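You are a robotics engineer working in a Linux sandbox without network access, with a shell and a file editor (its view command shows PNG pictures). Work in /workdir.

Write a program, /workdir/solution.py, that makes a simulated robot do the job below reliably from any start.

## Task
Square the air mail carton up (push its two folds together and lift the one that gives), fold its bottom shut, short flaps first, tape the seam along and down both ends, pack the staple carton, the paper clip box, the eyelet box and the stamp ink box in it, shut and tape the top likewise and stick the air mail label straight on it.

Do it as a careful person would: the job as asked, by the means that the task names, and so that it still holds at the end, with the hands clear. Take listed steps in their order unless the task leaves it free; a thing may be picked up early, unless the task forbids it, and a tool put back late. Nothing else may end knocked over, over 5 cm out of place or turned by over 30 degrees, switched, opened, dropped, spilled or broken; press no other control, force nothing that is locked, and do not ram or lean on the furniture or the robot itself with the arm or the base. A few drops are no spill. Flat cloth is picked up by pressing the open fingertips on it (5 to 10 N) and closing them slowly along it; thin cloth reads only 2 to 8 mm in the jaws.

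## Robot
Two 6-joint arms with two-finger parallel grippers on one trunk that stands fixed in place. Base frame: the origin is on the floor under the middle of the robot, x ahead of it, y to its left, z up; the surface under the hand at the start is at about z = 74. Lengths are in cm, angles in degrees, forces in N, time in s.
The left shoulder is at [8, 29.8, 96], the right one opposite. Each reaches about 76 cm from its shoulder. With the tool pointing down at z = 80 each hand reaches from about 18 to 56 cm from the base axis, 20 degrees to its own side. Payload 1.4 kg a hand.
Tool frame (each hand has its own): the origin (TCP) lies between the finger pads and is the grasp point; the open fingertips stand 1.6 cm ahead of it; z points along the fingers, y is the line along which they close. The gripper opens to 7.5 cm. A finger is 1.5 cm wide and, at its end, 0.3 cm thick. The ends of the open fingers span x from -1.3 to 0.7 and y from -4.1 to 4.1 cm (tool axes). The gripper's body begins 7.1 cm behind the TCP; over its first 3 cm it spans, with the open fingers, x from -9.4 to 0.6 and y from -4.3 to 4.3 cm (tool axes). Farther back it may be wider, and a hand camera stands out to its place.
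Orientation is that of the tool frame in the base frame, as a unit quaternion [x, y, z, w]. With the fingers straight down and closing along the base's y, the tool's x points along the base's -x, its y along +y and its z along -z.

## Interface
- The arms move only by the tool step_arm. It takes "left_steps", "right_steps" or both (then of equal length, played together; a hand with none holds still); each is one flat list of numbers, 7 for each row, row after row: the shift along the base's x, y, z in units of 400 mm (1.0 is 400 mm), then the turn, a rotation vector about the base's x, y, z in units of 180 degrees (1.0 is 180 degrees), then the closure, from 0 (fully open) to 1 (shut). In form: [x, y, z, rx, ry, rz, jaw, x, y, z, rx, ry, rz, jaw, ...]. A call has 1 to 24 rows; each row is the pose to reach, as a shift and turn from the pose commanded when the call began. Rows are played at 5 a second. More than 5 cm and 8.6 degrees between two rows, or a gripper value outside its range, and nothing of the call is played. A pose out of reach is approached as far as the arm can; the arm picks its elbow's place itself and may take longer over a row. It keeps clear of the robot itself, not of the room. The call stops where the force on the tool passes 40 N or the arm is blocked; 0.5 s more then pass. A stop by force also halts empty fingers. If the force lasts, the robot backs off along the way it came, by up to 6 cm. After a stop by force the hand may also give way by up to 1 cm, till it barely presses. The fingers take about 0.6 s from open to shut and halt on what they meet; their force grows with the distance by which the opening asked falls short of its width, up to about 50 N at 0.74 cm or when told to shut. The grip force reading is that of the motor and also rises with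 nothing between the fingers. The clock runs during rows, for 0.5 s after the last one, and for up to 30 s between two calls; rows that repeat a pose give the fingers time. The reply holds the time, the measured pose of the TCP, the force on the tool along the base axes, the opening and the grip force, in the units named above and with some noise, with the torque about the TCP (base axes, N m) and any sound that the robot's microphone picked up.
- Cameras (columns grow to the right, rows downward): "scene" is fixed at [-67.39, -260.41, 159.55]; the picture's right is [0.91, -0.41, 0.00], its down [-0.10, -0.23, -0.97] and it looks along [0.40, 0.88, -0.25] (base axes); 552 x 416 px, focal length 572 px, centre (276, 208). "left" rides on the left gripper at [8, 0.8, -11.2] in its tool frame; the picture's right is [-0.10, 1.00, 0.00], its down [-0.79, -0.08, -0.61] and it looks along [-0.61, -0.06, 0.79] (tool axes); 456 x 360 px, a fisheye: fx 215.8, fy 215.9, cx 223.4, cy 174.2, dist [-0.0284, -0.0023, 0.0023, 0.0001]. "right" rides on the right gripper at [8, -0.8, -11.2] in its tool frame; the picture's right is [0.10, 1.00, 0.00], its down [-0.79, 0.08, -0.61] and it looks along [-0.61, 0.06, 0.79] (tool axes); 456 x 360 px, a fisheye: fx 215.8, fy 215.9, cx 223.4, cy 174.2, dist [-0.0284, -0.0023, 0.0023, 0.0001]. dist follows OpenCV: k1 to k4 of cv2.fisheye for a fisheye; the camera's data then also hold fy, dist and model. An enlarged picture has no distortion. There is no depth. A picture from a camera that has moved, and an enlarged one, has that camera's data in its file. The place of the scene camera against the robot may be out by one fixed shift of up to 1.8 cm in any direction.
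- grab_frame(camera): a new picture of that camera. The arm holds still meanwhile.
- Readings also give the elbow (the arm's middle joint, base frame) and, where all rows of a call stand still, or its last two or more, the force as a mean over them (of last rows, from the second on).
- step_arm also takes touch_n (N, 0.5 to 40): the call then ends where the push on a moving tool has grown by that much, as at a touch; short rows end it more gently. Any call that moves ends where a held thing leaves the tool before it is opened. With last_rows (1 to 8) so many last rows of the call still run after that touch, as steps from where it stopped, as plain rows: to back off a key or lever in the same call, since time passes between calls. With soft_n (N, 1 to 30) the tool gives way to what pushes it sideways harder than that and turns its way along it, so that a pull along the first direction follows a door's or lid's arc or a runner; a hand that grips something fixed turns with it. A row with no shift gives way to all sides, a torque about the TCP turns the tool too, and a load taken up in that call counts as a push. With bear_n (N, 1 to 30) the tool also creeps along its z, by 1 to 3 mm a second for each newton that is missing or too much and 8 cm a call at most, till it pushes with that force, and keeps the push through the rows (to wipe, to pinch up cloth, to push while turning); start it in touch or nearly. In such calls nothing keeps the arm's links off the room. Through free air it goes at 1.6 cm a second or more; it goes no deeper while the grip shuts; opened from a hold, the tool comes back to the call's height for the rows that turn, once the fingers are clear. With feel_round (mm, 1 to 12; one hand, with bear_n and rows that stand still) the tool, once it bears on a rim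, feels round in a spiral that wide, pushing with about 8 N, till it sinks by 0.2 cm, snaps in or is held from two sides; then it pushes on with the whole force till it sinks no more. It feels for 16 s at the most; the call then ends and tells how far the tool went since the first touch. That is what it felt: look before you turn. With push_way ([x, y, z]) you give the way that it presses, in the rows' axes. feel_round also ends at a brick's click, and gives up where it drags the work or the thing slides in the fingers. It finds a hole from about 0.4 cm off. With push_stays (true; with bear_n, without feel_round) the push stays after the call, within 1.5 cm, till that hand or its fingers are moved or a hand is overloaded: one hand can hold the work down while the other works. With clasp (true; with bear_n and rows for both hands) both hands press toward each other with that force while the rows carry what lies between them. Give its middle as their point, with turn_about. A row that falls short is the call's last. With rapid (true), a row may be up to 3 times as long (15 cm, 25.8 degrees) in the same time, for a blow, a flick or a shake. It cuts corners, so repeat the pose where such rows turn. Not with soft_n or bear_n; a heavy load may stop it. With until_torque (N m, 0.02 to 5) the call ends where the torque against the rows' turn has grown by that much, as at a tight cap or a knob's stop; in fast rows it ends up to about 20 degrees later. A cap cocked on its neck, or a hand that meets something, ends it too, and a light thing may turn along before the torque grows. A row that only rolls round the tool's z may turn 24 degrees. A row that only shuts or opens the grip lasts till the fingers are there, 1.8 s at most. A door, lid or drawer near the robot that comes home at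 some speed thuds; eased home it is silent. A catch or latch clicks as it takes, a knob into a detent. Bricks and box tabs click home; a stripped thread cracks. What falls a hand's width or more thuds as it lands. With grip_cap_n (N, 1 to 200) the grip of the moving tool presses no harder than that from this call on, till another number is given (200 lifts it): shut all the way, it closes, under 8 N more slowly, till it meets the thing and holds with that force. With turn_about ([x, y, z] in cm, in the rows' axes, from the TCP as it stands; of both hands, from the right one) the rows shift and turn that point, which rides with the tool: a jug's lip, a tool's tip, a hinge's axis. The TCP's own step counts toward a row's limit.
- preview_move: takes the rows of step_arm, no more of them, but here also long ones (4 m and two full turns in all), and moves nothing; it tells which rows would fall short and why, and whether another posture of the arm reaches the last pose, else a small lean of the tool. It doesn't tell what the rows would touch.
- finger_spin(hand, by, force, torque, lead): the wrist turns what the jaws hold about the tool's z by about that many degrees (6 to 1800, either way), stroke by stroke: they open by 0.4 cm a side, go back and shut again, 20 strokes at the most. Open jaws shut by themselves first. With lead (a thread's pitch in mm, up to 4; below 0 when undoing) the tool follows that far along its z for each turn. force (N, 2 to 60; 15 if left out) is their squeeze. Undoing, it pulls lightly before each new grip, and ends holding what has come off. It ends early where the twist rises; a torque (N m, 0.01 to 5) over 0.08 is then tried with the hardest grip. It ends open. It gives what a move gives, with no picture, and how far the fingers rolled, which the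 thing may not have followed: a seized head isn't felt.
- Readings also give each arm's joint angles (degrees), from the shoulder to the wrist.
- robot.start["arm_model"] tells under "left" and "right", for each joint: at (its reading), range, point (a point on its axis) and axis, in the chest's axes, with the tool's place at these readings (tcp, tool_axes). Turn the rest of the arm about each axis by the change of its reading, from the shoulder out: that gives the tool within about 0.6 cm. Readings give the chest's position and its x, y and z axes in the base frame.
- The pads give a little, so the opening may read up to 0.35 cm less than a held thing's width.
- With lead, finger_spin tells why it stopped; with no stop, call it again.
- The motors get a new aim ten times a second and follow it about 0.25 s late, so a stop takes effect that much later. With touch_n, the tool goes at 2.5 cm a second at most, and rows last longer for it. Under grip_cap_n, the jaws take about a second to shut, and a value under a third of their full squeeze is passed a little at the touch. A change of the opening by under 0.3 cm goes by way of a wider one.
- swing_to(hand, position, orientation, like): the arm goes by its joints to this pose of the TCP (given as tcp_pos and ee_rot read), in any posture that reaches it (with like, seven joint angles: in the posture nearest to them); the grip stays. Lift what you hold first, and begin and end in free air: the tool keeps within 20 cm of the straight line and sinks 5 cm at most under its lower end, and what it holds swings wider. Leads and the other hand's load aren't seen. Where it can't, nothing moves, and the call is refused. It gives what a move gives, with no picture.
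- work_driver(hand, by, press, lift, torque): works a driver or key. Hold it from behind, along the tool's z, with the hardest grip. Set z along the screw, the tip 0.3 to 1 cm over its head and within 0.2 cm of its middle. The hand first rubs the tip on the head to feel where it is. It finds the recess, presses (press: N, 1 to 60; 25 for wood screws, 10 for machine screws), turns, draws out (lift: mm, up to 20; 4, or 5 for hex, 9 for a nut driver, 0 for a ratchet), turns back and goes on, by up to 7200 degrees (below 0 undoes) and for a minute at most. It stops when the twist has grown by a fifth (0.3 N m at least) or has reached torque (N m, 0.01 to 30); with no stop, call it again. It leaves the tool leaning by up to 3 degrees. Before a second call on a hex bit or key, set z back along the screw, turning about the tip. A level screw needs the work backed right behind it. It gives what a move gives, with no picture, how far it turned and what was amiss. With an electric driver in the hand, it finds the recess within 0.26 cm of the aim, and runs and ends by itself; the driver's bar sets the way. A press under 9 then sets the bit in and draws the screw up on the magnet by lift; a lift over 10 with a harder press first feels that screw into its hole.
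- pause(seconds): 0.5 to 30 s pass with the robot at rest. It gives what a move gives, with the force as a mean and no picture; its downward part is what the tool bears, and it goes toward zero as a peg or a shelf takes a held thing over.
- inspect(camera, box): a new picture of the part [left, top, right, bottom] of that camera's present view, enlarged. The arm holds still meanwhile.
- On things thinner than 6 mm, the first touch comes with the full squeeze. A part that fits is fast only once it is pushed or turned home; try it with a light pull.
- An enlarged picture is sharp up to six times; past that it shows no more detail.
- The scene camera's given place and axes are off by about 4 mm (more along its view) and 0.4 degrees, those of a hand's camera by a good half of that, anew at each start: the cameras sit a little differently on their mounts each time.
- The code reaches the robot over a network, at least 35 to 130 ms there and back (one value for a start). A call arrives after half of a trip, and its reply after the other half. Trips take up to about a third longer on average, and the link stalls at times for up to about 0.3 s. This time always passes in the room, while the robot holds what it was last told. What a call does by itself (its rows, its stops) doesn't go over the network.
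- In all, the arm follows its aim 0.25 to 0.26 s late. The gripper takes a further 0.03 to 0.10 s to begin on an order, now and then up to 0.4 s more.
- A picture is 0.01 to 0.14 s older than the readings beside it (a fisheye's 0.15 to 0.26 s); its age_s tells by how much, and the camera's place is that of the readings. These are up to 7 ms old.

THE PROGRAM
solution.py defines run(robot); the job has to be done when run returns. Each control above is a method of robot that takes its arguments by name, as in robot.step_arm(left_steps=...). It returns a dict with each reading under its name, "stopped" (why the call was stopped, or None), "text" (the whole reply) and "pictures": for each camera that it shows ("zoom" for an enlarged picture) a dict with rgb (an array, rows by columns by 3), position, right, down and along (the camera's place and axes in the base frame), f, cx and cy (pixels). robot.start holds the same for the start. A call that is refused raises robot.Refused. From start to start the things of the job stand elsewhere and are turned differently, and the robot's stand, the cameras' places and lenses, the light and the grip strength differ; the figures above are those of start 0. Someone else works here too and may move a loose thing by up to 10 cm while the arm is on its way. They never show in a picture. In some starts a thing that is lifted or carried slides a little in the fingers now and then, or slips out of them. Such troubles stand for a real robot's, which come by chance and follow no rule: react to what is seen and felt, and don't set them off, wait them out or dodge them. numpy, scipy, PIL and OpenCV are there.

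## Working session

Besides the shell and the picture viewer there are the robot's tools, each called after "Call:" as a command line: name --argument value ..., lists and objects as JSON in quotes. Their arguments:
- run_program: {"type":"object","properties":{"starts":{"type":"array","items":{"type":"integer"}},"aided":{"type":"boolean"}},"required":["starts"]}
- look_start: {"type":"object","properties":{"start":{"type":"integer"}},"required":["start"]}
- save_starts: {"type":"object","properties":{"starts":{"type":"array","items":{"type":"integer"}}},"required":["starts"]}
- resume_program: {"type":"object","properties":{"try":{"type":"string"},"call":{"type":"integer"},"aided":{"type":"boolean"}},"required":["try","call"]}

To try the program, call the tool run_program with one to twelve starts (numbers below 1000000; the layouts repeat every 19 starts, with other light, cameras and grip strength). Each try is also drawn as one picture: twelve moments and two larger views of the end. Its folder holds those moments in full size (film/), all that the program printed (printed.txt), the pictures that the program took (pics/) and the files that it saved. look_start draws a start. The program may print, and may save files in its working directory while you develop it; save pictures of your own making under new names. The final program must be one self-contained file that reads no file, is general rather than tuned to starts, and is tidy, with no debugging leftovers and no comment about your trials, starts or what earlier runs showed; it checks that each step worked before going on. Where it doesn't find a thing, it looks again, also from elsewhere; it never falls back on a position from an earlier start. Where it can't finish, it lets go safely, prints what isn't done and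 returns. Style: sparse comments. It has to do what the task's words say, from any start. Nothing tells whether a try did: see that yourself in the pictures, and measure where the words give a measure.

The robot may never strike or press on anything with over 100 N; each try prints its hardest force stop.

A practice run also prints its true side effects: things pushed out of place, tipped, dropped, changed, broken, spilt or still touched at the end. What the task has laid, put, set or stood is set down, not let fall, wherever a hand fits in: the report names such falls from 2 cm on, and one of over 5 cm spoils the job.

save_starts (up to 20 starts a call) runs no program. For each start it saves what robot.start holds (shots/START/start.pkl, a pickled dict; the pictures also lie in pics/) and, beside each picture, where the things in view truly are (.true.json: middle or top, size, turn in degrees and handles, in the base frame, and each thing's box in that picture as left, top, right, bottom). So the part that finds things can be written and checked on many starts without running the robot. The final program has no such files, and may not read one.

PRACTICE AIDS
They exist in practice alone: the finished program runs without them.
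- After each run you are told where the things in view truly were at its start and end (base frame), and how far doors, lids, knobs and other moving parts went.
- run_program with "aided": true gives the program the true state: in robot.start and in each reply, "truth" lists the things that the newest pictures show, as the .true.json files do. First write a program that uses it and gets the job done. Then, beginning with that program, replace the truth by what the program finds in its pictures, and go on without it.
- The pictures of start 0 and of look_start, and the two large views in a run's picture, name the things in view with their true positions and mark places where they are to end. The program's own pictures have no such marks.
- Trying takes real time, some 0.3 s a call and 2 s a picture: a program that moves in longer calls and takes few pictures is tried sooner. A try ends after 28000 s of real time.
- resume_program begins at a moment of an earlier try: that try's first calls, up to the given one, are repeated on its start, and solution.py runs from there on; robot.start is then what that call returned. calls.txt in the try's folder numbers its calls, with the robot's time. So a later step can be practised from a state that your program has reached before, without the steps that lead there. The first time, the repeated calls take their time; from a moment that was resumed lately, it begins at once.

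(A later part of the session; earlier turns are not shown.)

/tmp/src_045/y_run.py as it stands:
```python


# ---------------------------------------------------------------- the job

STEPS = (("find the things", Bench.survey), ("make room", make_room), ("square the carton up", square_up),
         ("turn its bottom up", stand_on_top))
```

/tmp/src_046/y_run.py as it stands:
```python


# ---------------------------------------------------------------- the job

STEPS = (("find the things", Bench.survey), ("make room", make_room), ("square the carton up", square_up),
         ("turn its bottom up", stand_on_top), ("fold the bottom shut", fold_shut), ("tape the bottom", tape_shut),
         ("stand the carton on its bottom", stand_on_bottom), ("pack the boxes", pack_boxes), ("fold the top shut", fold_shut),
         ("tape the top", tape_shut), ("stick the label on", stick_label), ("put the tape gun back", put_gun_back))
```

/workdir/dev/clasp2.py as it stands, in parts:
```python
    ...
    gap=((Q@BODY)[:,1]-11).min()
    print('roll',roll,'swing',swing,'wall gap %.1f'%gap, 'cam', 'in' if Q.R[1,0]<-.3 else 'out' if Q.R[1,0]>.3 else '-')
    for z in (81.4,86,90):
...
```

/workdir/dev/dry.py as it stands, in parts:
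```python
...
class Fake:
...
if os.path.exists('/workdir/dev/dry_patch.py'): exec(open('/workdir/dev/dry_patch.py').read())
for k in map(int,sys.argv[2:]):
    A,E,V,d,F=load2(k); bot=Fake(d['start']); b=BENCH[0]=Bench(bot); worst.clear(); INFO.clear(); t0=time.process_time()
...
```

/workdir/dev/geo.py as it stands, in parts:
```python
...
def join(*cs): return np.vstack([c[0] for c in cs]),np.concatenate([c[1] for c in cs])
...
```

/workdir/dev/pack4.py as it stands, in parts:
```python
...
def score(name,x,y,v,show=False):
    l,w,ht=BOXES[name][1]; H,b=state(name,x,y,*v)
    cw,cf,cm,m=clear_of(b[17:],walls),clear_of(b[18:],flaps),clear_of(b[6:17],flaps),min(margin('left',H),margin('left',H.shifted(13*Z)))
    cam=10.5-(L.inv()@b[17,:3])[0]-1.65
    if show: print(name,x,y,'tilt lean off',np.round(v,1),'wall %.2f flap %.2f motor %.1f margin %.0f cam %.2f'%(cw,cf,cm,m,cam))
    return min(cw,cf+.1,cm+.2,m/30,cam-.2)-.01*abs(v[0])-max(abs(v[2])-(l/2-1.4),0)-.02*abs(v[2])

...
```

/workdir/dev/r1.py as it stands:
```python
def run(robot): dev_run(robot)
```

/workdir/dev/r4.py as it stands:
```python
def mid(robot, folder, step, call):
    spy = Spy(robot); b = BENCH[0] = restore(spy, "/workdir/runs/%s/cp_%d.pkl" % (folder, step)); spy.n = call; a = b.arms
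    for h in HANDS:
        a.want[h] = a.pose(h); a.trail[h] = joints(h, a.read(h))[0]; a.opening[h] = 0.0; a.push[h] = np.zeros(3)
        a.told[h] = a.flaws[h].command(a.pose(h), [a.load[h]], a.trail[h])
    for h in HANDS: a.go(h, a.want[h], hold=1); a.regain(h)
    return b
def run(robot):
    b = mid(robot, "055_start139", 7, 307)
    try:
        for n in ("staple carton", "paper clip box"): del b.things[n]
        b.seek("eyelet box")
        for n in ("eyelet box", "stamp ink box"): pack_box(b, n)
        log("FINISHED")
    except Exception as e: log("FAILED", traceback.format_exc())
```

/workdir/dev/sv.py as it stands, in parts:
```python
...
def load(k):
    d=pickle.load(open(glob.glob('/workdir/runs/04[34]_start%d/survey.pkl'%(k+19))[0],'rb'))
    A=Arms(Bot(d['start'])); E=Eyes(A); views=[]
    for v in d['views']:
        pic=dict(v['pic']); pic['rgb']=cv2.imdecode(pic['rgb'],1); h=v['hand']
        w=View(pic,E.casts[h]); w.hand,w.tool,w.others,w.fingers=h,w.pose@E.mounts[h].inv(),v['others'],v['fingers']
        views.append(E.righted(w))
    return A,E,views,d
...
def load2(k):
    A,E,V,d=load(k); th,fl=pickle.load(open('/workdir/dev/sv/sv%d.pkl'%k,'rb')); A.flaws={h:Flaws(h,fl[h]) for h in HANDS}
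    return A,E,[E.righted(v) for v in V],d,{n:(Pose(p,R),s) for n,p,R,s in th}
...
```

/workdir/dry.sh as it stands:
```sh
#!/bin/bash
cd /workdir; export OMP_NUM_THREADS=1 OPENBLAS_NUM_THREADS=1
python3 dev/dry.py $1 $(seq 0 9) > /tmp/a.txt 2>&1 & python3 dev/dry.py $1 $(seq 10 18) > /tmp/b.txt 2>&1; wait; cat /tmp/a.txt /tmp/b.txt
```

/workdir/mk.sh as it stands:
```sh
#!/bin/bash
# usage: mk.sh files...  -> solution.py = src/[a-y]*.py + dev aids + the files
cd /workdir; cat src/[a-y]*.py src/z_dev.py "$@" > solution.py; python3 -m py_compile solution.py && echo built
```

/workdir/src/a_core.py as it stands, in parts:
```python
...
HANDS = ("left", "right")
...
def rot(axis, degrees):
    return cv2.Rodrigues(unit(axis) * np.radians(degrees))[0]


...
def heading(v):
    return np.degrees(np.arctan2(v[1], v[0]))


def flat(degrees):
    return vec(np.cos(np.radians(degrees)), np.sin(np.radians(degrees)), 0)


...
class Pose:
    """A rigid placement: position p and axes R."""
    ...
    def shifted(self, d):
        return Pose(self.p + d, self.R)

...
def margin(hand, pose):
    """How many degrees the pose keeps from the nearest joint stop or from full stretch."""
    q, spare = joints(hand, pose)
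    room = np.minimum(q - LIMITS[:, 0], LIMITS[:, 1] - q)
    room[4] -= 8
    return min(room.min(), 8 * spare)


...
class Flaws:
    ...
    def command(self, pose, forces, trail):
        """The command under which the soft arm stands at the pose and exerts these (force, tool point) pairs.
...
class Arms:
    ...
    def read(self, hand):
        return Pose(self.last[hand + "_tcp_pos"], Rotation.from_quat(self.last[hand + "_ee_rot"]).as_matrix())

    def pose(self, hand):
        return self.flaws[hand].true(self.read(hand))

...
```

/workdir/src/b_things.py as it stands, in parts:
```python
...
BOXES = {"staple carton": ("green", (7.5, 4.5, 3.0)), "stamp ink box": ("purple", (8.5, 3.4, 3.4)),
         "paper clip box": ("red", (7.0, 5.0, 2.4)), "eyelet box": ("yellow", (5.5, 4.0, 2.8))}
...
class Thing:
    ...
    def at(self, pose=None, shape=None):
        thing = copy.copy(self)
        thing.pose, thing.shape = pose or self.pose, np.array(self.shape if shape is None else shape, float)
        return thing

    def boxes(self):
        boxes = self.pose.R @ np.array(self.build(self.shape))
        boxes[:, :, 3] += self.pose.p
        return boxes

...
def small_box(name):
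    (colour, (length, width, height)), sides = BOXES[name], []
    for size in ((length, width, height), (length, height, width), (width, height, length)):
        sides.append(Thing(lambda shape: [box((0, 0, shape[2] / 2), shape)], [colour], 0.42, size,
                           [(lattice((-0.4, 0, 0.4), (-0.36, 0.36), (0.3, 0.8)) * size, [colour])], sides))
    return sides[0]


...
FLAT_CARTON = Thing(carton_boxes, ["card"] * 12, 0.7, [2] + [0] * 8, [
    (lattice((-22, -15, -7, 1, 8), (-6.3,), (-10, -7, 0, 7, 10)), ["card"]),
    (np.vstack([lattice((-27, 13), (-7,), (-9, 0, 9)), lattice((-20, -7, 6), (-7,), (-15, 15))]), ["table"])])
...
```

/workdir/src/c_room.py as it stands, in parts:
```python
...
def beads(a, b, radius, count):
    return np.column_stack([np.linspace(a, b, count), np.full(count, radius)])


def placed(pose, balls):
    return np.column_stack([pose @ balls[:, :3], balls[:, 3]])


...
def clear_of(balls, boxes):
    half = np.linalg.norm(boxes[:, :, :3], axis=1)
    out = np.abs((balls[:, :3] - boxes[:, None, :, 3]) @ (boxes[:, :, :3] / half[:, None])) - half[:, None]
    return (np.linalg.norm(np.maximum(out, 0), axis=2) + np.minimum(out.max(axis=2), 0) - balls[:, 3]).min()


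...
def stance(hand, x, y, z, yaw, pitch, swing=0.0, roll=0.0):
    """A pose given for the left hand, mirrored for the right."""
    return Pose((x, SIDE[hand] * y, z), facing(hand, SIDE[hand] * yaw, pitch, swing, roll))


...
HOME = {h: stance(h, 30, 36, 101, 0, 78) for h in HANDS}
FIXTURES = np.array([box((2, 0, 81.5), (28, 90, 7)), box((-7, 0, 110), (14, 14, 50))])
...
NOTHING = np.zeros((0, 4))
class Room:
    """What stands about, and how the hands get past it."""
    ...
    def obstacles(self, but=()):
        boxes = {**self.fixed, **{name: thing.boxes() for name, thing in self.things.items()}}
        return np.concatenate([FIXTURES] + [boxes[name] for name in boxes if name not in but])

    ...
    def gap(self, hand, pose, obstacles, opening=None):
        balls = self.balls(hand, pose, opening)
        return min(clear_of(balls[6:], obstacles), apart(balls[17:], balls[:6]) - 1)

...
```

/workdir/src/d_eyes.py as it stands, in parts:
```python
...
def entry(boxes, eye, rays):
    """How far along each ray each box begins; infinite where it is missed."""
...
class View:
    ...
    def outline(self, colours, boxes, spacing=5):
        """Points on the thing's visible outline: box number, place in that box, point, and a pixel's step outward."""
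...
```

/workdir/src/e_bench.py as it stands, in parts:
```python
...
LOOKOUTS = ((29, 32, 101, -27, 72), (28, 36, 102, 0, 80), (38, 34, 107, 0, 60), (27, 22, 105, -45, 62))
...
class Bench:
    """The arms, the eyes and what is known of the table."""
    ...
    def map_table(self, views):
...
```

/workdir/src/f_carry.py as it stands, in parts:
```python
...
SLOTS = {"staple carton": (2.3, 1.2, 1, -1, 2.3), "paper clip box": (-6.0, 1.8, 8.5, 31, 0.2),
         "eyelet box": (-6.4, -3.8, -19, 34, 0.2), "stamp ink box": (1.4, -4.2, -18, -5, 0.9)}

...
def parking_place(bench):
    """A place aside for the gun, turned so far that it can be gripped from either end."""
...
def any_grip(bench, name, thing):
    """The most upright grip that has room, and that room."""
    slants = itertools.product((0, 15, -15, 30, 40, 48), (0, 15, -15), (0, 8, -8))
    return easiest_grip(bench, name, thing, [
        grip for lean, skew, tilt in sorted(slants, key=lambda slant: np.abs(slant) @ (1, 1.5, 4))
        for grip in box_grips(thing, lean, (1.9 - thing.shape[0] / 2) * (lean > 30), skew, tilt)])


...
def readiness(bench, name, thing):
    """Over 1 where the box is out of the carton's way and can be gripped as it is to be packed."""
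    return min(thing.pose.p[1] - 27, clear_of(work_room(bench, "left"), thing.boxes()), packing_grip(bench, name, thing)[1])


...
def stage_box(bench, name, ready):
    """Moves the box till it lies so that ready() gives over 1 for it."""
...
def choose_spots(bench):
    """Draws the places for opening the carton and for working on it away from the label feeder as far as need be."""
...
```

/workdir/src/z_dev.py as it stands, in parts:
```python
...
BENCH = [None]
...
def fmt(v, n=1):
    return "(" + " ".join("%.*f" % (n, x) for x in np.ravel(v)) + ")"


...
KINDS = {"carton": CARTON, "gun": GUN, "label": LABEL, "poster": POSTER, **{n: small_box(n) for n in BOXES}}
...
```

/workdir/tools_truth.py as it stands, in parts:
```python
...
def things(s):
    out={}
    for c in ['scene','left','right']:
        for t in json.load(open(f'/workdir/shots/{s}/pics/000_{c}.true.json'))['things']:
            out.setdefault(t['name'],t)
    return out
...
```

```bash
cd /workdir && sed -n '/^class View/,/^class Fit/p;/^def locate/,/^class Eyes/p' src/d_eyes.py
```

```text
class View:
    """A picture, its colour classes, its camera, and the balls that may hide things from it."""

    def __init__(self, picture, cast, balls=NOTHING):
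        self.lens, self.balls = picture, balls
        self.pose = Pose(picture["position"], np.column_stack([picture[k] for k in ("right", "down", "along")]))
        self.rgb = picture["rgb"]
        warm, green, light = shades(picture["rgb"])
        warm, green = warm - cast[0], green - cast[1]
        table = (warm < -0.18) & (warm > -0.6) & (np.abs(green) < 0.1) & (light > 3.3)
        level = np.median(light[table]) if table.sum() > 300 else 4.4
        lit, plain = light > 2.9, np.abs(green) < 0.12
        self.masks = {"table": table & (light > level - 0.6),
                      "card": lit & (warm > 0.2) & (green < 0.06 + 0.2 * warm),
                      "orange": lit & (warm > 0.8) & (green > -0.08) & (green < 0.22 * warm),
                      "yellow": (warm > 0.55) & (green > 0.25 * warm) & (light > level - 0.7),
                      "green": lit & (green > 0.16) & (warm < 0.15), "purple": lit & (green < -0.16) & (warm < 0.05),
                      "red": lit & (green < -0.16) & (warm > 0.35), "blue": lit & (warm < -0.62),
                      "white": (light > level + 0.2) & (np.abs(warm) < 0.35),
                      "dark": light < level + 0.2, "black": plain & (light < level - 0.45) & (np.abs(warm) < 0.16) | ~lit}
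        self.masks = {name: mask * np.uint8(255) for name, mask in self.masks.items()}

    def pixels(self, points):
        x, y, z = np.moveaxis((points - self.pose.p) @ self.pose.R, -1, 0)
        lens = self.lens
        if lens.get("model") == "fisheye":
            r = np.hypot(x, y) + 1e-9
            angle = np.minimum(np.arctan2(r, z), 1.5)
            scale = angle * np.polyval([*lens["dist"][::-1], 1], angle ** 2) / r
        else:
            scale = 1 / np.maximum(z, 1e-3)
        return np.stack([lens["cx"] + lens["f"] * x * scale, lens["cy"] + lens["f"] * y * scale], -1)

    def rays(self, pixels):
        lens = self.lens
        xy = (np.array(pixels, float) - (lens["cx"], lens["cy"])) / lens["f"]
        r = np.linalg.norm(xy, axis=-1, keepdims=True) + 1e-9
        angle = np.arctan(r)
        if lens.get("model") == "fisheye":
            for _ in range(4):
                angle = r / np.polyval([*lens["dist"][::-1], 1], angle ** 2)
        return np.concatenate([xy / r * np.sin(angle), np.cos(angle)], -1) @ self.pose.R.T

    def read(self, image, pixels):
        pixels = pixels.astype(np.float32)
        values = cv2.remap(image, pixels[..., 0], pixels[..., 1], cv2.INTER_LINEAR, borderMode=cv2.BORDER_REPLICATE)
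        return values / 255

    def shows(self, points):
        """Which points lie in the picture with no part of the robot before them."""
        pixels, rays = self.pixels(points), points - self.pose.p
        depth = np.linalg.norm(rays, axis=1)
        inside = np.all((pixels > 2) & (pixels < np.array(self.rgb.shape[1::-1]) - 3), axis=1)
        if self.lens.get("model") == "fisheye":
            inside &= np.linalg.norm(pixels - (self.lens["cx"], self.lens["cy"]), axis=1) < 218
        offsets = self.balls[:, :3] - self.pose.p
        along = (rays / depth[:, None]) @ offsets.T
        hit = ((offsets ** 2).sum(axis=1) - along ** 2 < self.balls[:, 3] ** 2) & (along > 0) & (along < depth[:, None] + 1)
        return inside & ~hit.any(axis=1)

    def outline(self, colours, boxes, spacing=5):
        """Points on the thing's visible outline: box number, place in that box, point, and a pixel's step outward."""
        eye, boxes = self.pose.p, boxes[:len(colours)]
        seen_from = np.einsum("bij,bj->bi", np.linalg.inv(boxes[:, :, :3]), eye - boxes[:, :, 3])
        which, edge = np.nonzero((seen_from[:, None] * EDGES > 1).sum(axis=2) == 1)
        ways = np.einsum("nij,nj->ni", boxes[which, :, :3], EDGE_WAYS[edge])
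        rays = np.einsum("nij,nj->ni", boxes[which, :, :3], EDGES[edge]) + boxes[which, :, 3] - eye
        span = 2 * self.lens["f"] * np.linalg.norm(np.cross(ways, rays), axis=1) / (rays ** 2).sum(axis=1)
        count = np.minimum(np.round(span / spacing + 0.1), 40).astype(int)
        t = np.concatenate([(2 * np.arange(n) + 1) / max(n, 1) - 1 for n in count] + [[]])
        which, edge, ways = (np.repeat(a, count, axis=0) for a in (which, edge, ways))
        local = EDGES[edge] + t[:, None] * EDGE_WAYS[edge]
        arms = np.einsum("nij,nj->ni", boxes[which, :, :3], local)
        points = arms + boxes[which, :, 3]
        out = np.cross(ways, points - eye)
        grain = np.maximum(np.linalg.norm(points - eye, axis=1) / self.lens["f"], GRAIN)
        out *= (np.sign((out * arms).sum(axis=1)) * grain / np.linalg.norm(out, axis=1))[:, None]
        hits = entry(boxes, eye, points + 0.7 * out - eye)
        alike = colours[which][:, None] == colours
        keep = ~(np.isfinite(hits) & (alike | (hits < 0.985))).any(axis=1) & self.shows(points)
        return which[keep], local[keep], points[keep], out[keep]

    def edges(self, colours, points, out, reach):
        """How many pixels outward each point's colour ends: very many if nowhere, not a number if it is hidden."""
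        steps = np.arange(-reach - 4, reach + 5)
        pixels = self.pixels(points[:, None] + steps[:, None] * out[:, None])
        inside = np.zeros(pixels.shape[:2])
        for colour in set(colours):
            inside[colours == colour] = self.read(self.masks[colour], pixels[colours == colour])
        sums = np.cumsum(inside, axis=1)
        drop = (2 * sums[:, 3:-5] - sums[:, :-8] - sums[:, 6:-2]) / 3
        best = np.argmax(drop * (1 - 0.35 * np.abs(steps[4:-4]) / reach), axis=1)
        rows = np.arange(len(points))
        rgb = self.read(self.rgb, pixels)[rows[:, None], best[:, None] + np.arange(8)]
        near, far = rgb[:, :2].mean(axis=1), rgb[:, 6:].mean(axis=1)
        share = np.einsum("nki,ni->nk", rgb[:, 1:7] - far[:, None], near - far) / (((near - far) ** 2).sum(axis=1)[:, None] + 1e-5)
        found = steps[4:-4][best] - 3.5 + np.clip(share, -0.2, 1.2).sum(axis=1)
        dark = self.read(self.masks["black"], pixels)[rows[:, None], best[:, None] + np.arange(5, 8)].mean(axis=1)
        hidden = (dark > 0.5) & (colours != "white") | ~self.shows(points + (found + 2)[:, None] * out)
        return np.where(drop[rows, best] < 0.55, 1e3, np.where(hidden, np.nan, found))

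    def moved(self, by):
        view = copy.copy(self)
        view.pose = Pose(self.pose.p + by[:3], turn(by[3:]) @ self.pose.R)
        return view


class Fit:
def locate(thing, spread, views, radius, yaws):
    """The thing's fit where it should be, or else the best one round about, on whichever side it lies."""
    fit = Fit([thing], [spread], views)
    if radius and not fit.sure:
        fit = find(thing, spread, views, radius, yaws)
    if fit.share > 0.75:
        return fit
    fits = [fit] + [find(side.at(fit.thing.pose), spread, views, 4, range(0, 180, 20), 1.0) for side in thing.sides]
    return max(fits, key=lambda fit: fit.count * fit.share * (1.15 if lies_flat(fit.thing) else 1)) if thing.sides else fit


class Eyes:
```

```bash
cd /workdir && cat > /tmp/mc.py <<'E'
import sys; sys.argv=['dry','11']+sys.argv[1:]
src=open('/workdir/dev/dry.py').read(); head=src[:src.index("for k in map(int,sys.argv[2:]):")]
exec(head)
A,E,V,d,F=load2(6); bot=Fake(d['start']); b=BENCH[0]=Bench(bot)
for n,(p,s) in F.items():
    if n not in BOXES: b.things[n]=(FLAT_CARTON if n=='carton' else KINDS[n]).at(p)
b.map_table(V[:8]); b.arms.want=dict(HOME)
LOOK=LOOKOUTS+tuple(eval(a) for a in sys.argv[2:])
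views=[]
for pl in LOOK:
    b.arms.want={h:stance(h,*pl) for h in HANDS}; b.arms.opening={h:0 for h in HANDS}; views.append(b.views())
    print(pl,'margin %.0f'%margin('left',b.arms.want['left']),'gap %.1f'%b.room.gap('left',b.arms.want['left'],FIXTURES,0),'cam',views[-1][0].pose.p)
def seen(v,t):
    w,l,P,o=v.outline(t.colours,t.boxes())
    if not len(P): return 0
    return int((~np.isfinite(entry(FIXTURES,v.pose.p,P-v.pose.p)).any(axis=1)).sum())
for y in range(8,66,8):
    print('y%2d'%y,end=': ')
    for x in (16,18,20,22,26,50,70,76):
        t=small_box('eyelet box').at(Pose((x,y,74),rot(Z,90)))
        print('x%d'%x,'/'.join('%d'%sum(seen(v,t) for v in vs) for vs in views).ljust(3*len(LOOK)),end=' ')
    print()
E
python3 /tmp/mc.py "(30,30,98,0,105)"
```

```text
(29, 32, 101, -27, 72) margin 18 gap 9.0 cam [ 19.51  37.67 109.01]
(28, 36, 102, 0, 80) margin 12 gap 6.7 cam [ 18.19  36.75 111.47]
(38, 34, 107, 0, 60) margin 24 gap 11.4 cam [ 25.55  34.75 112.54]
(27, 22, 105, -45, 62) margin 18 gap 8.3 cam [ 18.86  31.19 110.97]
(30, 30, 98, 0, 105) margin -0 gap 4.9 cam [ 25.11  30.75 110.72]
y 8: x16 19/10/0/20/21   x18 36/22/0/38/38   x20 36/26/0/38/38   x22 36/30/0/38/38   x26 36/36/0/38/38   x50 32/32/34/31/34  x70 3/26/29/28/6    x76 0/26/26/26/0    
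y16: x16 19/11/0/16/22   x18 36/20/0/27/38   x20 36/20/0/29/39   x22 36/24/0/33/40   x26 36/31/0/38/40   x50 23/30/33/34/25  x70 13/22/26/22/14  x76 6/16/26/24/8    
y24: x16 18/11/0/8/18    x18 33/19/0/14/32   x20 37/24/0/14/34   x22 38/24/0/14/36   x26 38/24/0/21/39   x50 28/30/31/32/12  x70 26/11/26/16/10  x76 19/10/26/16/10  
y32: x16 4/4/0/7/14      x18 12/12/0/13/25   x20 17/19/0/13/27   x22 23/25/0/13/29   x26 35/25/0/13/32   x50 30/19/25/30/11  x70 26/10/26/16/10  x76 22/10/26/14/10  
y40: x16 4/0/0/4/13      x18 8/9/0/8/24      x20 8/15/0/8/24     x22 8/25/0/8/25     x26 18/25/0/8/26    x50 28/23/20/30/21  x70 26/10/26/16/10  x76 23/9/26/14/10   
y48: x16 4/0/0/4/16      x18 8/10/0/8/22     x20 8/14/0/8/22     x22 8/24/0/8/22     x26 8/23/0/8/22     x50 28/28/20/8/26   x70 24/21/24/12/10  x76 20/12/24/11/10  
y56: x16 4/6/0/4/21      x18 8/11/0/8/21     x20 8/18/0/8/21     x22 8/21/0/8/21     x26 8/21/0/8/22     x50 28/23/18/8/21   x70 22/22/24/4/12   x76 20/20/22/0/8    
y64: x16 4/3/0/4/17      x18 8/8/0/8/20      x20 8/15/0/8/20     x22 8/19/0/8/20     x26 8/20/0/8/20     x50 24/18/18/8/18   x70 20/20/21/5/18   x76 20/20/20/1/13   
```

```bash
cd /workdir && cat > /tmp/mc2.py <<'E'
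import sys; LAY=list(map(int,sys.argv[1:])); sys.argv=['dry','11']
src=open('/workdir/dev/dry.py').read(); head=src[:src.index("for k in map(int,sys.argv[2:]):")]
exec(head)
_e=Room.easiest; LOGE=[]
def easiest(s,*a,**k):
    r=_e(s,*a,**k)
    if sys._getframe(1).f_code.co_name=='stroke': LOGE.append(r[1])
    return r
Room.easiest=easiest
rng=np.random.default_rng(1)
for k in LAY:
    A,E,V,d,F=load2(k); bot=Fake(d['start']); b=BENCH[0]=Bench(bot)
    for n,(p,s) in F.items(): b.things[n]=(FLAT_CARTON if n=='carton' else KINDS[n]).at(p)
    b.map_table(V[:8]); b.arms.want=dict(HOME)
    choose_spots(b); b.things['gun']=b.things['gun'].at(parking_place(b)); base=dict(b.things); tot=0; out=[]
    for name in BOXES:
        for _ in range(7):
            b.things.clear(); b.things.update(base); b.carried.clear(); b.room.held={h:NOTHING for h in HANDS}; b.arms.want=dict(HOME); b.arms.opening={h:0. for h in HANDS}
            b.arms.told={h:b.arms.flaws[h].command(HOME[h],[b.arms.load[h]],b.arms.trail[h]) for h in HANDS}
            t=base[name]; t=t.at(t.pose.shifted(rng.uniform(6,10)*flat(rng.uniform(0,360))))
            L,W,H=t.shape; balls=placed(t.pose,beads((-(L-W)/2,0,1),((L-W)/2,0,1),W/2+.3,3))
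            if t.pose.p[0]<max(b.near+3,18) or clear_of(balls,b.room.obstacles((name,'table')))<.3: continue
            b.things[name]=t; tot+=1
            if any_grip(b,name,t)[1]>=1 : continue
            LOGE.clear(); msg=''
            try: stage_box(b,name,lambda thing: readiness(b,name,thing))
            except Failed as e: msg=str(e)
            out.append('%s%s%d drag %s %s'%(name[:4],fmt(t.pose.p[:2],0),heading(t.pose.R[:,0]),fmt(LOGE[::3]),msg))
    print(k,tot,'; '.join(out),flush=True)
E
(python3 /tmp/mc2.py 0 1 2 3 4 5 6 7 8 9 > /tmp/a.txt 2>&1 &) ; timeout 560 python3 /tmp/mc2.py 10 11 12 13 14 15 16 17 18 > /tmp/b.txt 2>&1; sleep 15; cat /tmp/a.txt /tmp/b.txt
```

```text
0 25 stam(66 33)96 drag (2.2) ; stam(56 24)96 drag (0.2) ; eyel(52 36)97 drag (0.9) 
1 17 eyel(51 33)55 drag (0.3) 
2 22 
3 22 
4 21 
5 21 
6 23 pape(57 30)59 drag (1.0) ; pape(66 35)59 drag (1.4) ; eyel(22 36)100 drag (2.6) 
7 19 
8 19 eyel(71 22)19 drag (1.0) 
9 20 eyel(80 27)1 drag (-5.6) ; eyel(77 17)1 drag (-4.1) ; eyel(76 30)1 drag (-1.5) ; eyel(80 26)1 drag (-6.0) 
10 21 pape(75 42)75 drag (-1.7) ; pape(74 49)75 drag (-3.0) ; pape(75 39)75 drag (-1.9) ; pape(75 47)75 drag (-3.4) ; pape(73 37)75 drag (0.6) 
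11 18 stap(53 -5)54 drag (2.0) 
12 8 
13 14 
14 20 stam(78 36)54 drag (-3.9) ; stam(64 40)54 drag (0.7) ; stam(77 37)54 drag (-2.5) 
15 23 
16 16 stam(71 9)89 drag (0.6) ; eyel(64 40)94 drag (1.8) 
17 21 
18 22 eyel(60 4)60 drag (1.8) ; eyel(62 5)60 drag (1.7) 
```

```bash
cd /workdir; for f in runs/04[5-9]*/log.txt runs/05*/log.txt; do grep -A2 "left the tool" $f | grep -E "^\[" | head -2 | cut -c1-70 | sed "s|^|$(dirname $f | cut -c6-) |"; done; grep -hE "SITS .* False|SEAT" runs/05[1-5]*/log.txt | cut -c1-90 | sort | uniq | head -70; grep -c "STOP" runs/055*/log.txt
```

```text
046_start47 [49] take_up:9 | l (45.6 19.1 82.3) e(0.0 0.0 0.0) F(0 0 -0) w2.1  
046_start47 [50] let_go:3 | l (45.6 19.1 82.4) e(-0.0 0.0 0.0) F(0 0 -0) w0.0  
048_start71 [246] ~put_in:15 | l (36.2 32.8 99.5) e(0.0 0.0 0.0) F(3 0 1) w1.7  lb
050_start60 [186] lay_tape:21 | r (66.9 -23.7 116.6) e(0.0 0.0 0.0) F(-0 -0 0) w0.
051_start60 [64] take_up:9 | l (56.2 45.3 82.9) e(0.0 0.0 0.0) F(-0 0 -0) w0.1  
051_start60 [65] let_go:3 | l (56.0 45.2 82.6) e(-0.2 -0.1 -0.2) F(-2 -0 0) w0.1  
051_start73 [199] ~set_down:4 | r (40.6 -44.4 89.9) e(0.0 0.0 0.0) F(-1 -0 -1) w0.
051_start75 [312] take_up:9 | l (48.1 35.8 82.3) e(0.0 0.0 0.0) F(-1 -0 -0) w0.0  
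051_start75 [313] let_go:3 | l (48.1 35.8 82.3) e(0.1 -0.0 -0.0) F(-0 -0 1) w0.0  
053_start120 [286] ~put_in:15 | l (33.0 33.7 99.2) e(0.0 0.0 0.0) F(0 -0 -0) w0.0  
055_start130 [266] take_up:9 | l (46.5 33.3 82.1) e(0.0 0.0 0.0) F(0 -0 0) w0.0  fb
055_start130 [267] let_go:3 | l (46.3 33.2 82.0) e(-0.1 -0.1 -0.1) F(-1 0 1) w0.0  
055_start137 [262] take_up:9 | l (37.6 53.8 82.2) e(0.0 0.0 0.0) F(0 -0 0) w0.0  bt
055_start137 [263] let_go:3 | l (37.7 53.7 82.1) e(0.0 -0.1 -0.1) F(1 1 -0) w0.0  b
055_start139 [273] ~put_in:15 | l (29.9 34.1 92.9) e(0.0 0.0 0.0) F(0 0 1) w0.0  bt
SEAT 0.80/64 (0.8 0.1 1.6 -22.3) used None true (0.1 -9.4 -0.2)(-21.5 0.8 2.3)
SEAT 0.91/72 (0.1 0.1 0.0 -0.3) used (0.0 -0.1 -0.1)(-0.1 -0.0 0.0) true (0.2 -0.4 -0.4)(0
SEAT 0.92/76 (0.2 0.1 -0.2 -2.0) used (0.0 -0.3 -0.1)(-1.0 -0.0 0.1) true (-0.1 -0.1 -0.5)
SEAT 0.92/77 (0.1 0.1 -0.3 -2.4) used (0.1 -0.2 -0.0)(-1.2 -0.0 0.1) true (-0.0 -0.1 -0.5)
SEAT 0.93/70 (0.1 0.1 1.2 -21.8) used None true (0.2 -8.3 0.3)(-20.0 0.7 2.5)
SEAT 0.93/75 (0.1 0.0 0.1 -0.9) used (-0.0 -0.2 -0.0)(-0.4 -0.0 0.0) true (0.1 -0.2 -0.4)(
SEAT 0.93/77 (0.2 0.1 -0.2 -0.4) used (0.0 0.0 -0.1)(-0.2 -0.0 0.0) true (0.4 -0.3 -0.5)(0
SEAT 0.93/77 (0.2 0.1 0.1 1.2) used (0.0 0.2 -0.1)(0.6 -0.0 -0.1) true (0.1 -0.2 -0.4)(0.3
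SEAT 0.93/79 (0.2 0.1 0.2 0.5) used (0.0 -0.0 -0.1)(0.2 -0.0 -0.0) true (-0.0 -0.1 -0.6)(0
SEAT 0.94/75 (0.4 0.1 0.2 2.1) used (0.0 0.3 -0.2)(1.1 0.0 -0.1) true (0.1 0.2 -0.7)(1.2 0
SEAT 0.94/76 (0.1 0.0 0.0 -1.8) used (0.0 -0.3 -0.1)(-0.9 -0.0 0.1) true (0.3 -0.5 -0.5)(0
SEAT 0.94/76 (0.1 0.1 0.1 0.0) used (0.0 -0.0 -0.0)(0.0 0.0 -0.0) true (0.2 -0.2 -0.4)(1.0
SEAT 0.94/77 (0.1 0.1 -0.3 -3.8) used (0.0 -0.5 -0.1)(-1.9 -0.0 0.2) true (0.0 -0.0 -0.5)(
SEAT 0.94/78 (0.2 0.1 0.0 -1.1) used (0.0 -0.2 -0.1)(-0.6 -0.0 0.0) true (0.2 -0.4 -0.5)(0
SEAT 0.94/79 (0.2 0.0 -0.1 -0.3) used (0.0 0.0 -0.1)(-0.2 0.0 0.0) true (0.1 -0.0 -0.5)(0.
SEAT 0.95/73 (0.2 0.0 -0.4 -2.2) used (0.0 -0.2 -0.1)(-1.1 -0.0 0.1) true (0.3 -0.2 -0.5)(
SEAT 0.95/73 (0.2 0.0 0.2 1.1) used (0.0 0.1 -0.1)(0.5 0.0 -0.0) true (0.3 -0.2 -0.5)(0.8 
SEAT 0.95/74 (0.2 0.0 -0.3 -3.6) used (0.0 -0.4 -0.1)(-1.8 -0.0 0.2) true (0.1 -0.1 -0.6)(
SEAT 0.95/74 (0.3 -0.0 -0.0 0.7) used (-0.0 0.1 -0.1)(0.4 0.0 -0.0) true (0.3 0.0 -0.6)(0.
SEAT 0.95/76 (0.2 0.0 -0.2 -1.7) used (0.0 -0.2 -0.1)(-0.9 -0.0 0.1) true (0.0 -0.3 -0.6)(
SEAT 0.95/76 (0.2 0.1 -0.2 -1.7) used (0.0 -0.2 -0.1)(-0.9 -0.0 0.1) true (0.3 -0.2 -0.6)(
SEAT 0.95/76 (0.2 0.1 0.3 -2.2) used (0.0 -0.6 -0.1)(-1.2 -0.0 0.1) true (0.4 -1.6 -0.6)(-
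SEAT 0.95/77 (-0.0 0.0 -0.1 -3.3) used (0.0 -0.5 -0.0)(-1.7 -0.0 0.1) true (0.2 -0.8 -0.5)
SEAT 0.95/77 (-0.0 0.1 -0.0 -0.4) used (0.0 -0.1 0.0)(-0.2 -0.0 0.0) true (0.2 -0.0 -0.2)(
SEAT 0.95/77 (0.0 0.1 -0.2 -1.7) used (0.0 -0.2 -0.0)(-0.9 -0.0 0.1) true (0.3 -0.1 -0.5)(
SEAT 0.95/77 (0.1 0.0 -0.2 -1.3) used (0.0 -0.1 -0.0)(-0.7 -0.0 0.1) true (0.2 0.1 -0.3)(1
SEAT 0.95/77 (0.1 0.0 -0.5 -1.9) used (0.0 -0.1 -0.1)(-0.9 -0.0 0.1) true (0.3 -0.1 -0.6)(
SEAT 0.95/77 (0.2 0.1 0.2 1.0) used (0.0 0.1 -0.1)(0.5 0.0 -0.0) true (0.1 0.0 -0.6)(1.6 0
SEAT 0.95/77 (0.4 0.1 -0.1 2.5) used (0.0 0.5 -0.2)(1.3 0.0 -0.1) true (0.2 -0.1 -0.5)(0.2
SEAT 0.95/77 (0.4 0.1 -0.3 -4.3) used (0.0 -0.6 -0.2)(-2.5 -0.0 0.2) true (0.1 -0.9 -0.6)(
SEAT 0.95/78 (-0.1 0.1 -0.1 1.1) used (0.0 0.2 0.1)(0.5 0.0 -0.0) true (0.5 0.1 -0.2)(0.2 
SEAT 0.95/78 (0.0 0.0 -0.3 -2.9) used (0.0 -0.3 -0.0)(-1.4 -0.0 0.1) true (0.1 -0.3 -0.5)(
SEAT 0.95/78 (0.1 0.1 -0.3 -3.5) used (0.0 -0.4 -0.0)(-1.8 -0.0 0.1) true (0.0 -0.2 -0.6)(
SEAT 0.95/78 (0.2 0.0 -0.1 -2.1) used (0.0 -0.3 -0.1)(-1.1 -0.0 0.1) true (0.3 -0.4 -0.4)(
SEAT 0.95/78 (0.2 0.1 -0.2 -0.7) used (0.0 -0.0 -0.1)(-0.3 -0.0 0.0) true (0.4 0.1 -0.5)(0
SEAT 0.95/78 (0.2 0.1 0.0 -0.4) used (0.0 -0.1 -0.1)(-0.2 -0.0 0.0) true (0.2 -0.2 -0.5)(0
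SEAT 0.95/78 (0.2 0.1 0.2 1.2) used (0.0 0.1 -0.1)(0.6 0.0 -0.0) true (0.1 -0.1 -0.7)(0.7 
SEAT 0.95/80 (-0.0 0.0 -0.0 0.0) used (0.0 0.0 0.0)(0.0 0.0 -0.0) true (0.2 -0.2 -0.4)(0.7
SEAT 0.96/72 (0.4 0.0 -0.2 -6.0) used (0.0 -1.7 -0.3)(-5.5 -0.1 0.5) true (0.2 -1.1 -0.8)(
SEAT 0.96/75 (0.2 0.0 -0.2 -2.8) used (0.0 -0.4 -0.1)(-1.4 -0.0 0.1) true (0.0 -0.4 -0.7)(
SEAT 0.96/75 (0.2 0.1 -0.3 -4.1) used (0.0 -0.6 -0.1)(-2.2 0.0 0.2) true (0.1 -0.4 -0.5)(0
SEAT 0.96/76 (0.2 0.1 0.2 0.6) used (0.0 0.0 -0.1)(0.3 0.0 -0.0) true (0.3 -0.5 -0.5)(0.6 
SEAT 0.96/77 (-0.2 0.1 -0.3 -3.6) used (0.0 -0.5 0.1)(-1.8 -0.0 0.2) true (0.1 -0.0 -0.0)(
SEAT 0.96/78 (0.1 0.1 -0.3 -3.2) used (0.0 -0.4 -0.1)(-1.6 -0.0 0.1) true (0.1 -0.2 -0.4)(
SEAT 0.96/78 (0.2 0.0 0.2 1.3) used (0.0 0.1 -0.1)(0.6 0.0 0.0) true (-0.1 0.0 -0.4)(1.1 0
SEAT 0.96/79 (0.1 0.0 0.1 1.5) used (0.0 0.2 -0.0)(0.8 0.0 -0.1) true (0.3 0.1 -0.4)(1.2 0
SEAT 0.96/79 (0.2 0.1 -0.4 -4.3) used (0.0 -0.6 -0.1)(-2.3 -0.0 0.2) true (-0.1 -0.3 -0.7)
SEAT 0.96/80 (-0.1 0.1 -0.2 -1.3) used (0.0 -0.1 0.0)(-0.6 -0.0 0.1) true (0.4 -0.3 -0.2)(
SEAT 0.96/80 (-0.2 0.1 0.1 -0.1) used (0.1 -0.1 0.1)(-0.0 -0.0 0.0) true (0.7 -0.1 -0.1)(1
SEAT 0.96/80 (0.1 0.1 -0.2 -1.3) used (0.0 -0.1 -0.1)(-0.6 -0.0 0.0) true (0.1 0.0 -0.4)(1
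SEAT 0.96/80 (0.3 0.0 -0.4 -2.2) used (0.0 -0.2 -0.1)(-1.1 -0.0 0.1) true (-0.1 0.2 -0.7)(
SEAT 0.96/80 (0.3 0.0 0.2 1.7) used (0.0 0.2 -0.1)(0.9 -0.0 -0.1) true (0.0 0.0 -0.6)(0.6 
SEAT 0.96/81 (-0.1 0.1 -0.4 -2.0) used (0.1 -0.2 0.0)(-1.0 -0.0 0.1) true (0.4 -0.3 -0.3)(
SEAT 0.96/81 (0.1 0.1 -0.2 -1.5) used (0.0 -0.2 -0.0)(-0.7 -0.0 0.1) true (0.2 -0.3 -0.5)(
SEAT 0.96/81 (0.2 0.0 -0.2 -2.0) used (0.0 -0.2 -0.1)(-1.0 -0.0 0.1) true (0.1 -0.4 -0.6)(
SEAT 0.96/81 (0.2 0.1 0.2 0.8) used (0.0 0.0 -0.1)(0.4 0.0 -0.0) true (-0.0 -0.3 -0.6)(1.4
SEAT 0.97/78 (-0.1 0.0 -0.0 -0.3) used (0.0 -0.0 0.0)(-0.1 -0.0 0.0) true (0.2 -0.1 -0.4)(
SEAT 0.97/84 (0.4 0.1 -1.0 -19.4) used None true (0.1 -3.5 -0.8)(-7.4 0.3 -1.0)
SEAT 0.98/82 (-0.1 0.1 -0.1 1.2) used (0.0 0.3 0.1)(0.6 -0.0 -0.0) true (0.2 0.1 0.0)(0.7 
runs/055_start126/log.txt:0
runs/055_start127/log.txt:0
runs/055_start128/log.txt:0
runs/055_start129/log.txt:0
runs/055_start130/log.txt:1
runs/055_start131/log.txt:0
runs/055_start132/log.txt:0
runs/055_start133/log.txt:0
runs/055_start134/log.txt:0
runs/055_start137/log.txt:1
runs/055_start138/log.txt:0
runs/055_start139/log.txt:1
```

```bash
cd /workdir && cat src/i_tape.py src/y_run.py src/zz_main.py
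```

```text
# ---------------------------------------------------------------- taping

UPENDED = np.column_stack([-Z, -X, Y])
FOOTPRINT = np.pad(lattice((-10.9, 10.9), (-7.4, 7.4), (0,)), ((0, 0), (0, 1)))
WALL, ROLLER, TAIL = 12.15, 1.4, 4.4

# The roller's place along the seam and over the lid, the gun's tilt, and its push along the seam and upward.
BEFORE_WALL = (-15, 5, 5)
FIRST_WALL = ((-14.3, 2, 0), (-14.3, -TAIL, 0), (-WALL, -TAIL, 0), (-WALL, -TAIL, 0, 6), (-WALL, -0.6, 0, 6), (-WALL, 0.4, 0, 2),
              (-12.4, 2.9, 0), (-9.5, 3.2, 5), (-9.5, ROLLER, 8), (-9.5, ROLLER, 8, 0, -6), (-2, ROLLER, 10, 0, -6))
SEAM = ((9.5, ROLLER, 15, 0, -6), (10.5, 1.8, 18), (13, 1.8, 26))
LAST_WALL = [((13, -1.6, tilt), (WALL, -1.6, tilt, -6), (WALL, -TAIL, tilt, -6)) for tilt in (50, 43)]
CUT = ((WALL, -TAIL, 36, -4), (WALL, -TAIL, 31, -4), (WALL, 0.8 - TAIL, 30, -4), (WALL, 1.6 - TAIL, 28, -4), (WALL, 2.4 - TAIL, 26, -4))
AWAY = ((15, -5.5, 40), (16, 4, 22), (5, 7, 10))


def lid_of(carton):
    return rim_of(carton).shifted(CARD / 2 * Z)


def rolling(lid, grip, along, up, tilt, push=0.0, lift=0.0):
    return lid @ Pose((along, 0, up), rot(Y, tilt) @ UPENDED) @ grip, lid.R @ vec(push, 0, lift)


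def straddling(lid, up, force=0.0):
    """The open left fingertips on both long flaps, near the seam's last end."""
    return tip(lid @ (6.5, 0, up), leaning(heading(lid.R[:, 0]), 42)), -force * Z


def pinning(lid, up, force=0.0):
    """The shut left fingertips on the lid, beside the gun's way."""
    return tip(lid @ (7, -5.6, up), leaning(heading(lid.R[:, 0]) - 45, 55, -45)), -force * Z


def taping_place(bench):
    """Where on the table, and how turned, the carton leaves both arms most room for taping."""
    height, held = lid_of(bench.things["carton"]).p[2], placed(BACKWARD.inv(), GUN_BALLS)
    obstacles, best = bench.room.obstacles(("carton", "gun", "table")), (None, -np.inf)

    def rooms(lid):
        yield clear_of(placed(Pose((*lid.p[:2], TABLE + 1), lid.R), FOOTPRINT), obstacles) + 1
        for left, keys in ((straddling(lid, 0)[0], FIRST_WALL[1::9]), (pinning(lid, 0)[0], SEAM[:1] + LAST_WALL[0][::2] + CUT[1:2])):
            yield margin("left", left) / 8
            for key in keys:
                pose = rolling(lid, BACKWARD, *key)[0]
                balls = np.vstack([arm_balls("right", pose, 2), placed(pose, held)])
                yield from (margin("right", pose) / 8, clear_of(balls[6:], obstacles), apart(balls, arm_balls("left", left, 3)))
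        for h in HANDS:
            pose = herding(h, lid, 3)[0]
            yield from (margin(h, pose) / 5, clear_of(arm_balls(h, pose, OPEN)[6:], obstacles))

    for x, y, yaw in lattice(bench.spot[0] + vec(0, 2, -2, -4, -6), (2, 0, 4, -2, -4), (140, 136, 144, 148)):
        if x >= bench.near + 10:
            lid, least = Pose((x, y, height), rot(Z, yaw)), 3.0
            for room in rooms(lid):
                least = min(least, room)
                if least < best[1] + 0.1:
                    break
            else:
                best = lid, least
    return best[0]


def seat_in_hand(bench):
    """The right hand's grip on the gun as the roll's outline shows it; None if the gun has slid or turned too far."""
    def seat(shape):
        return Pose(shape[:3], rot(Y, shape[3])) @ BACKWARD.inv()

    hand, views = bench.arms.pose("right"), bench.views(["right"], hiding=())
    roll = Thing(lambda shape: GUN.at(seat(shape)).boxes(), GUN.colours[:-1], 0.7)
    fit = max((Fit([roll.at(hand, (0, 0, 0, pivot))], [(0,) * 6 + (1.5, 0.2, 0.5, 12)], views, FROM_AFAR)
               for pivot in (0, -20, 20, -40)), key=lambda fit: fit.share)
    grip = seat(fit.thing.shape).inv() if fit.sure else BACKWARD
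    bench.room.held["right"] = placed(grip.inv(), GUN_BALLS)
    if not grip.near(BACKWARD, 3, 10):
        return None
    return BACKWARD.toward(grip, np.interp(grip.inv().gap(BACKWARD.inv())[0], (1, 2), (0.5, 1)))


def roll_strip(bench, grip):
    """Holds the flaps down and rolls one strip up the first wall, along the seam and down the last."""
    arms = bench.arms

    def lid():
        return lid_of(bench.things["carton"])

    def roll(keys, **options):
        return arms.go("right", [rolling(lid(), grip, *key) for key in keys], hold=1, **options)

    def hold_down():
        arms.go("left", straddling(lid(), 5), speed=10)
        for up, force, opening in ((2.4, 10, OPEN), (1.5, 11, 5), (0.6, 11, 3.2)):
            arms.go("left", straddling(lid(), up, force), speed=4, opening=opening, hold=1)

    def pin():
        arms.go("left", [arms.want["left"], straddling(lid(), 5)], speed=5)
        arms.go("left", pinning(lid(), 3), opening=0)
        arms.go("left", [pinning(lid(), 0.4), pinning(lid(), 0.4, 10)], speed=3, hold=1)

    arms.point["right"], arms.load["right"] = grip.inv().p, (GUN_WEIGHT * Z, grip.inv() @ GUN_MIDDLE)
    if not bench.hover("carton", lambda: {"left": straddling(lid(), 9)[0]}, OPEN, LOOSE):
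        return False
    hold_down()
    note_flaps(bench, LONG, 89)
    bench.see("carton", bench.views(["left"]), (1, 1, 0, 0, 0, 3), 0)
    if not (roll(FIRST_WALL[:2], speed=8) or roll(FIRST_WALL[2:], speed=3)):
        pin()
        if not (roll(SEAM[:1], speed=4) or roll(SEAM[1:] + LAST_WALL[0], speed=3, spin=15) and roll(LAST_WALL[1], speed=3, spin=15)):
            for key in CUT:
                if roll([key], speed=4, spin=15) or "snap" in arms.last["text"]:
                    break
            roll(AWAY, speed=8)
    arms.go("left", [arms.want["left"], arms.want["left"].shifted(6 * Z)], speed=8)
    return True


def lay_tape(bench):
    for _ in range(4):
        draw_gun(bench)
        bench.room.travel(left=stance("left", *LOOKOUTS[0]), speed=15, spin=30,
                          right=rolling(lid_of(bench.things["carton"]), BACKWARD, *BEFORE_WALL)[0])
        bench.arms.wait(1)
        grip = holds(bench, "right", HANDLE) and seat_in_hand(bench)
        rolled = grip and roll_strip(bench, grip)
        bench.room.travel(left=HOME["left"])
        lay_gun(bench, bench.gun_park, grip or BACKWARD)
        if rolled:
            return
        herd(bench, taping_place(bench))
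    raise Failed("the tape gun does not stay in the hand")


def taped(bench):
    """Whether the tape's deeper colour shows all along the seam and down both ends."""
    views, lid = bench.look_from(LOOKOUTS[0]), lid_of(bench.things["carton"])
    spots = [(vec(x, 0, 0), Z) for x in range(-9, 10, 3)] + [(vec(10.9 * side, 0, -2.2), side * X) for side in (-1, 1)]

    def warmth(view, points):
        red, _, blue = np.log(view.read(view.rgb, view.pixels(points)[None])[0].T + 0.025)
        return np.median(red - blue)

    def contrast(view, spot, normal):
        points = lid @ (spot + lattice((0,), (-1, 0, 1, -5.4, -4.7, -4, 4, 4.7, 5.4), (0,)))
        seen = unit(view.pose.p - points[1]) @ lid.R @ normal > 0.15 and view.shows(points[:3]).all()
        return warmth(view, points[:3]) - warmth(view, points[3:]) if seen else 0

    return all(max(contrast(view, *spot) for view in views) > 0.17 for spot in spots)


def tape_shut(bench):
    for _ in range(3):
        herd(bench, taping_place(bench))
        lay_tape(bench)
        shut = check_flaps(bench, LONG).min() > 78
        herd(bench)
        if shut and taped(bench):
            return
    raise Failed("the tape does not hold the seam")


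# ---------------------------------------------------------------- the job

def put_gun_back(bench):
    if bench.gun_home:
        move_gun(bench, bench.gun_home)
    bench.room.travel(**HOME)


def put_held_back(bench):
    for name, thing in list(bench.carried.items()):
        hand, width = ("right", HANDLE) if name == "gun" else ("left", thing.shape[1])
        set_down(bench, hand, name, thing.pose, bench.grips[hand], 11, width, min(width + 3, OPEN))


STEPS = (("find the things", Bench.survey), ("make room", make_room), ("square the carton up", square_up),
         ("turn its bottom up", stand_on_top), ("fold the bottom shut", fold_shut), ("tape the bottom", tape_shut),
         ("stand the carton on its bottom", stand_on_bottom), ("pack the boxes", pack_boxes), ("fold the top shut", fold_shut),
         ("tape the top", tape_shut), ("stick the label on", stick_label), ("put the tape gun back", put_gun_back))


def run(robot):
    bench = Bench(robot)
    for done, (_, step) in enumerate(STEPS):
        try:
            step(bench)
        except (Failed, robot.Refused) as trouble:
            print(f"Stopped: {trouble}. Not done: " + ", ".join(words for words, _ in STEPS[done:]) + ".")
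            for tidy in (put_held_back, put_gun_back):
                with contextlib.suppress(Failed, robot.Refused):
                    tidy(bench)
            return
    print("The carton is packed, taped and labelled.")
```

```bash
cd /workdir && FROM=1 ./dry.sh 11 2>&1 | cut -c1-220 | tail -40; ./mk.sh dev/r1.py
```

```text
0 spot 42 2 flat 42 -2 park (36 -40) 43 t=806 n=439 pics=110 cpu=13 tape(42 2 144) tape(42 2 140) label skew 0 pitch 30 hd 80 
1 spot 42 2 flat 42 0 park (34 -52) 25 t=804 n=431 pics=108 cpu=13 tape(42 2 144) tape(42 2 140) label skew 0 pitch 50 hd 80 
    take_up: r-robot -0.6; set_down: r-robot -0.6
2 spot 42 2 flat 42 -2 park (31 -52) 25 t=823 n=445 pics=110 cpu=13 tape(42 2 144) tape(42 2 140) label skew 0 pitch 40 hd 80 
    set_down: r-feeder 1.0; take_up: l-stamp 1.4, r-feeder 1.0; turn_over: l-margin 9.7
3 spot 42 2 flat 42 -2 park (37 -40) 49 t=826 n=461 pics=116 cpu=14 tape(42 2 144) tape(42 2 140) label skew 0 pitch 20 hd 80 
4 spot 42 4 flat 41 3 park (34 -38) 67 t=777 n=425 pics=108 cpu=12 tape(42 2 144) tape(42 2 140) label skew 10 pitch 40 hd 80 
    turn_over: l-margin 7.0
5 spot 42 2 flat 39 -1 park (36 -38) 43 t=815 n=450 pics=114 cpu=14 tape(42 2 144) tape(42 2 140) label skew 10 pitch 40 hd 70 
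    turn_over: l-margin 6.5, r-feeder 0.8, r-label 0.7
6 spot 36 2 flat 36 -2 park (35 -40) 43 t=814 n=455 pics=112 cpu=13 tape(38 -2 136) tape(38 -2 136) label skew 20 pitch 50 hd 70 
    turn_over: l-table 1.1, r-table 1.1; fold_long: r-margin 9.4
7 spot 42 2 flat 42 -2 park (35 -40) 43 t=802 n=442 pics=110 cpu=13 tape(42 2 144) tape(42 2 140) label skew 20 pitch 50 hd 70 
8 spot 42 2 flat 42 -2 park (36 -40) 43 t=791 n=428 pics=108 cpu=13 tape(42 2 144) tape(42 2 140) label skew 0 pitch 20 hd 80 
9 spot 43 2 flat 43 -2 park (36 -40) 43 t=837 n=467 pics=114 cpu=14 tape(43 2 144) tape(43 2 140) label skew 0 pitch 20 hd 80 
10 spot 43 2 flat 43 -2 park (36 -40) 49 t=812 n=452 pics=112 cpu=13 tape(43 2 144) tape(43 2 140) label skew 0 pitch 20 hd 80 
11 spot 42 2 flat 42 -2 park (31 -40) 43 t=828 n=454 pics=112 cpu=13 tape(42 2 144) tape(42 2 140) label skew 0 pitch 30 hd 80 
    take_up: r-robot -0.6; set_down: r-robot -0.6
12 spot 42 2 flat 42 -1 park (34 -40) 49 t=811 n=453 pics=112 cpu=13 tape(42 2 144) tape(42 2 140) label skew 10 pitch 40 hd 70 
    set_down: r-label 1.3
13 spot 42 2 flat 42 -2 park (37 -40) 49 t=789 n=436 pics=110 cpu=13 tape(42 2 144) tape(42 2 140) label skew 0 pitch 20 hd 80 
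14 spot 42 2 flat 42 -2 park (37 -40) 49 t=783 n=430 pics=112 cpu=13 tape(42 2 144) tape(42 2 140) label skew -10 pitch 20 hd 90 
    take_up: l-stamp 1.1
15 spot 42 2 flat 42 -2 park (28 -40) 55 t=807 n=453 pics=112 cpu=14 tape(42 2 144) tape(42 2 140) label skew 20 pitch 40 hd 70 
16 spot 42 2 flat 42 -2 park (37 -40) 49 t=820 n=457 pics=114 cpu=13 tape(42 2 144) tape(42 2 140) label skew 0 pitch 20 hd 80 
17 spot 42 2 flat 42 -2 park (36 -40) 49 t=830 n=468 pics=120 cpu=13 tape(42 2 144) tape(42 2 140) label skew 0 pitch 30 hd 80 
18 spot 42 2 flat 42 -2 park (37 -40) 49 t=829 n=465 pics=114 cpu=15 tape(42 2 144) tape(42 2 140) label skew 10 pitch 50 hd 70 
    take_up: r-label 1.3
built
```

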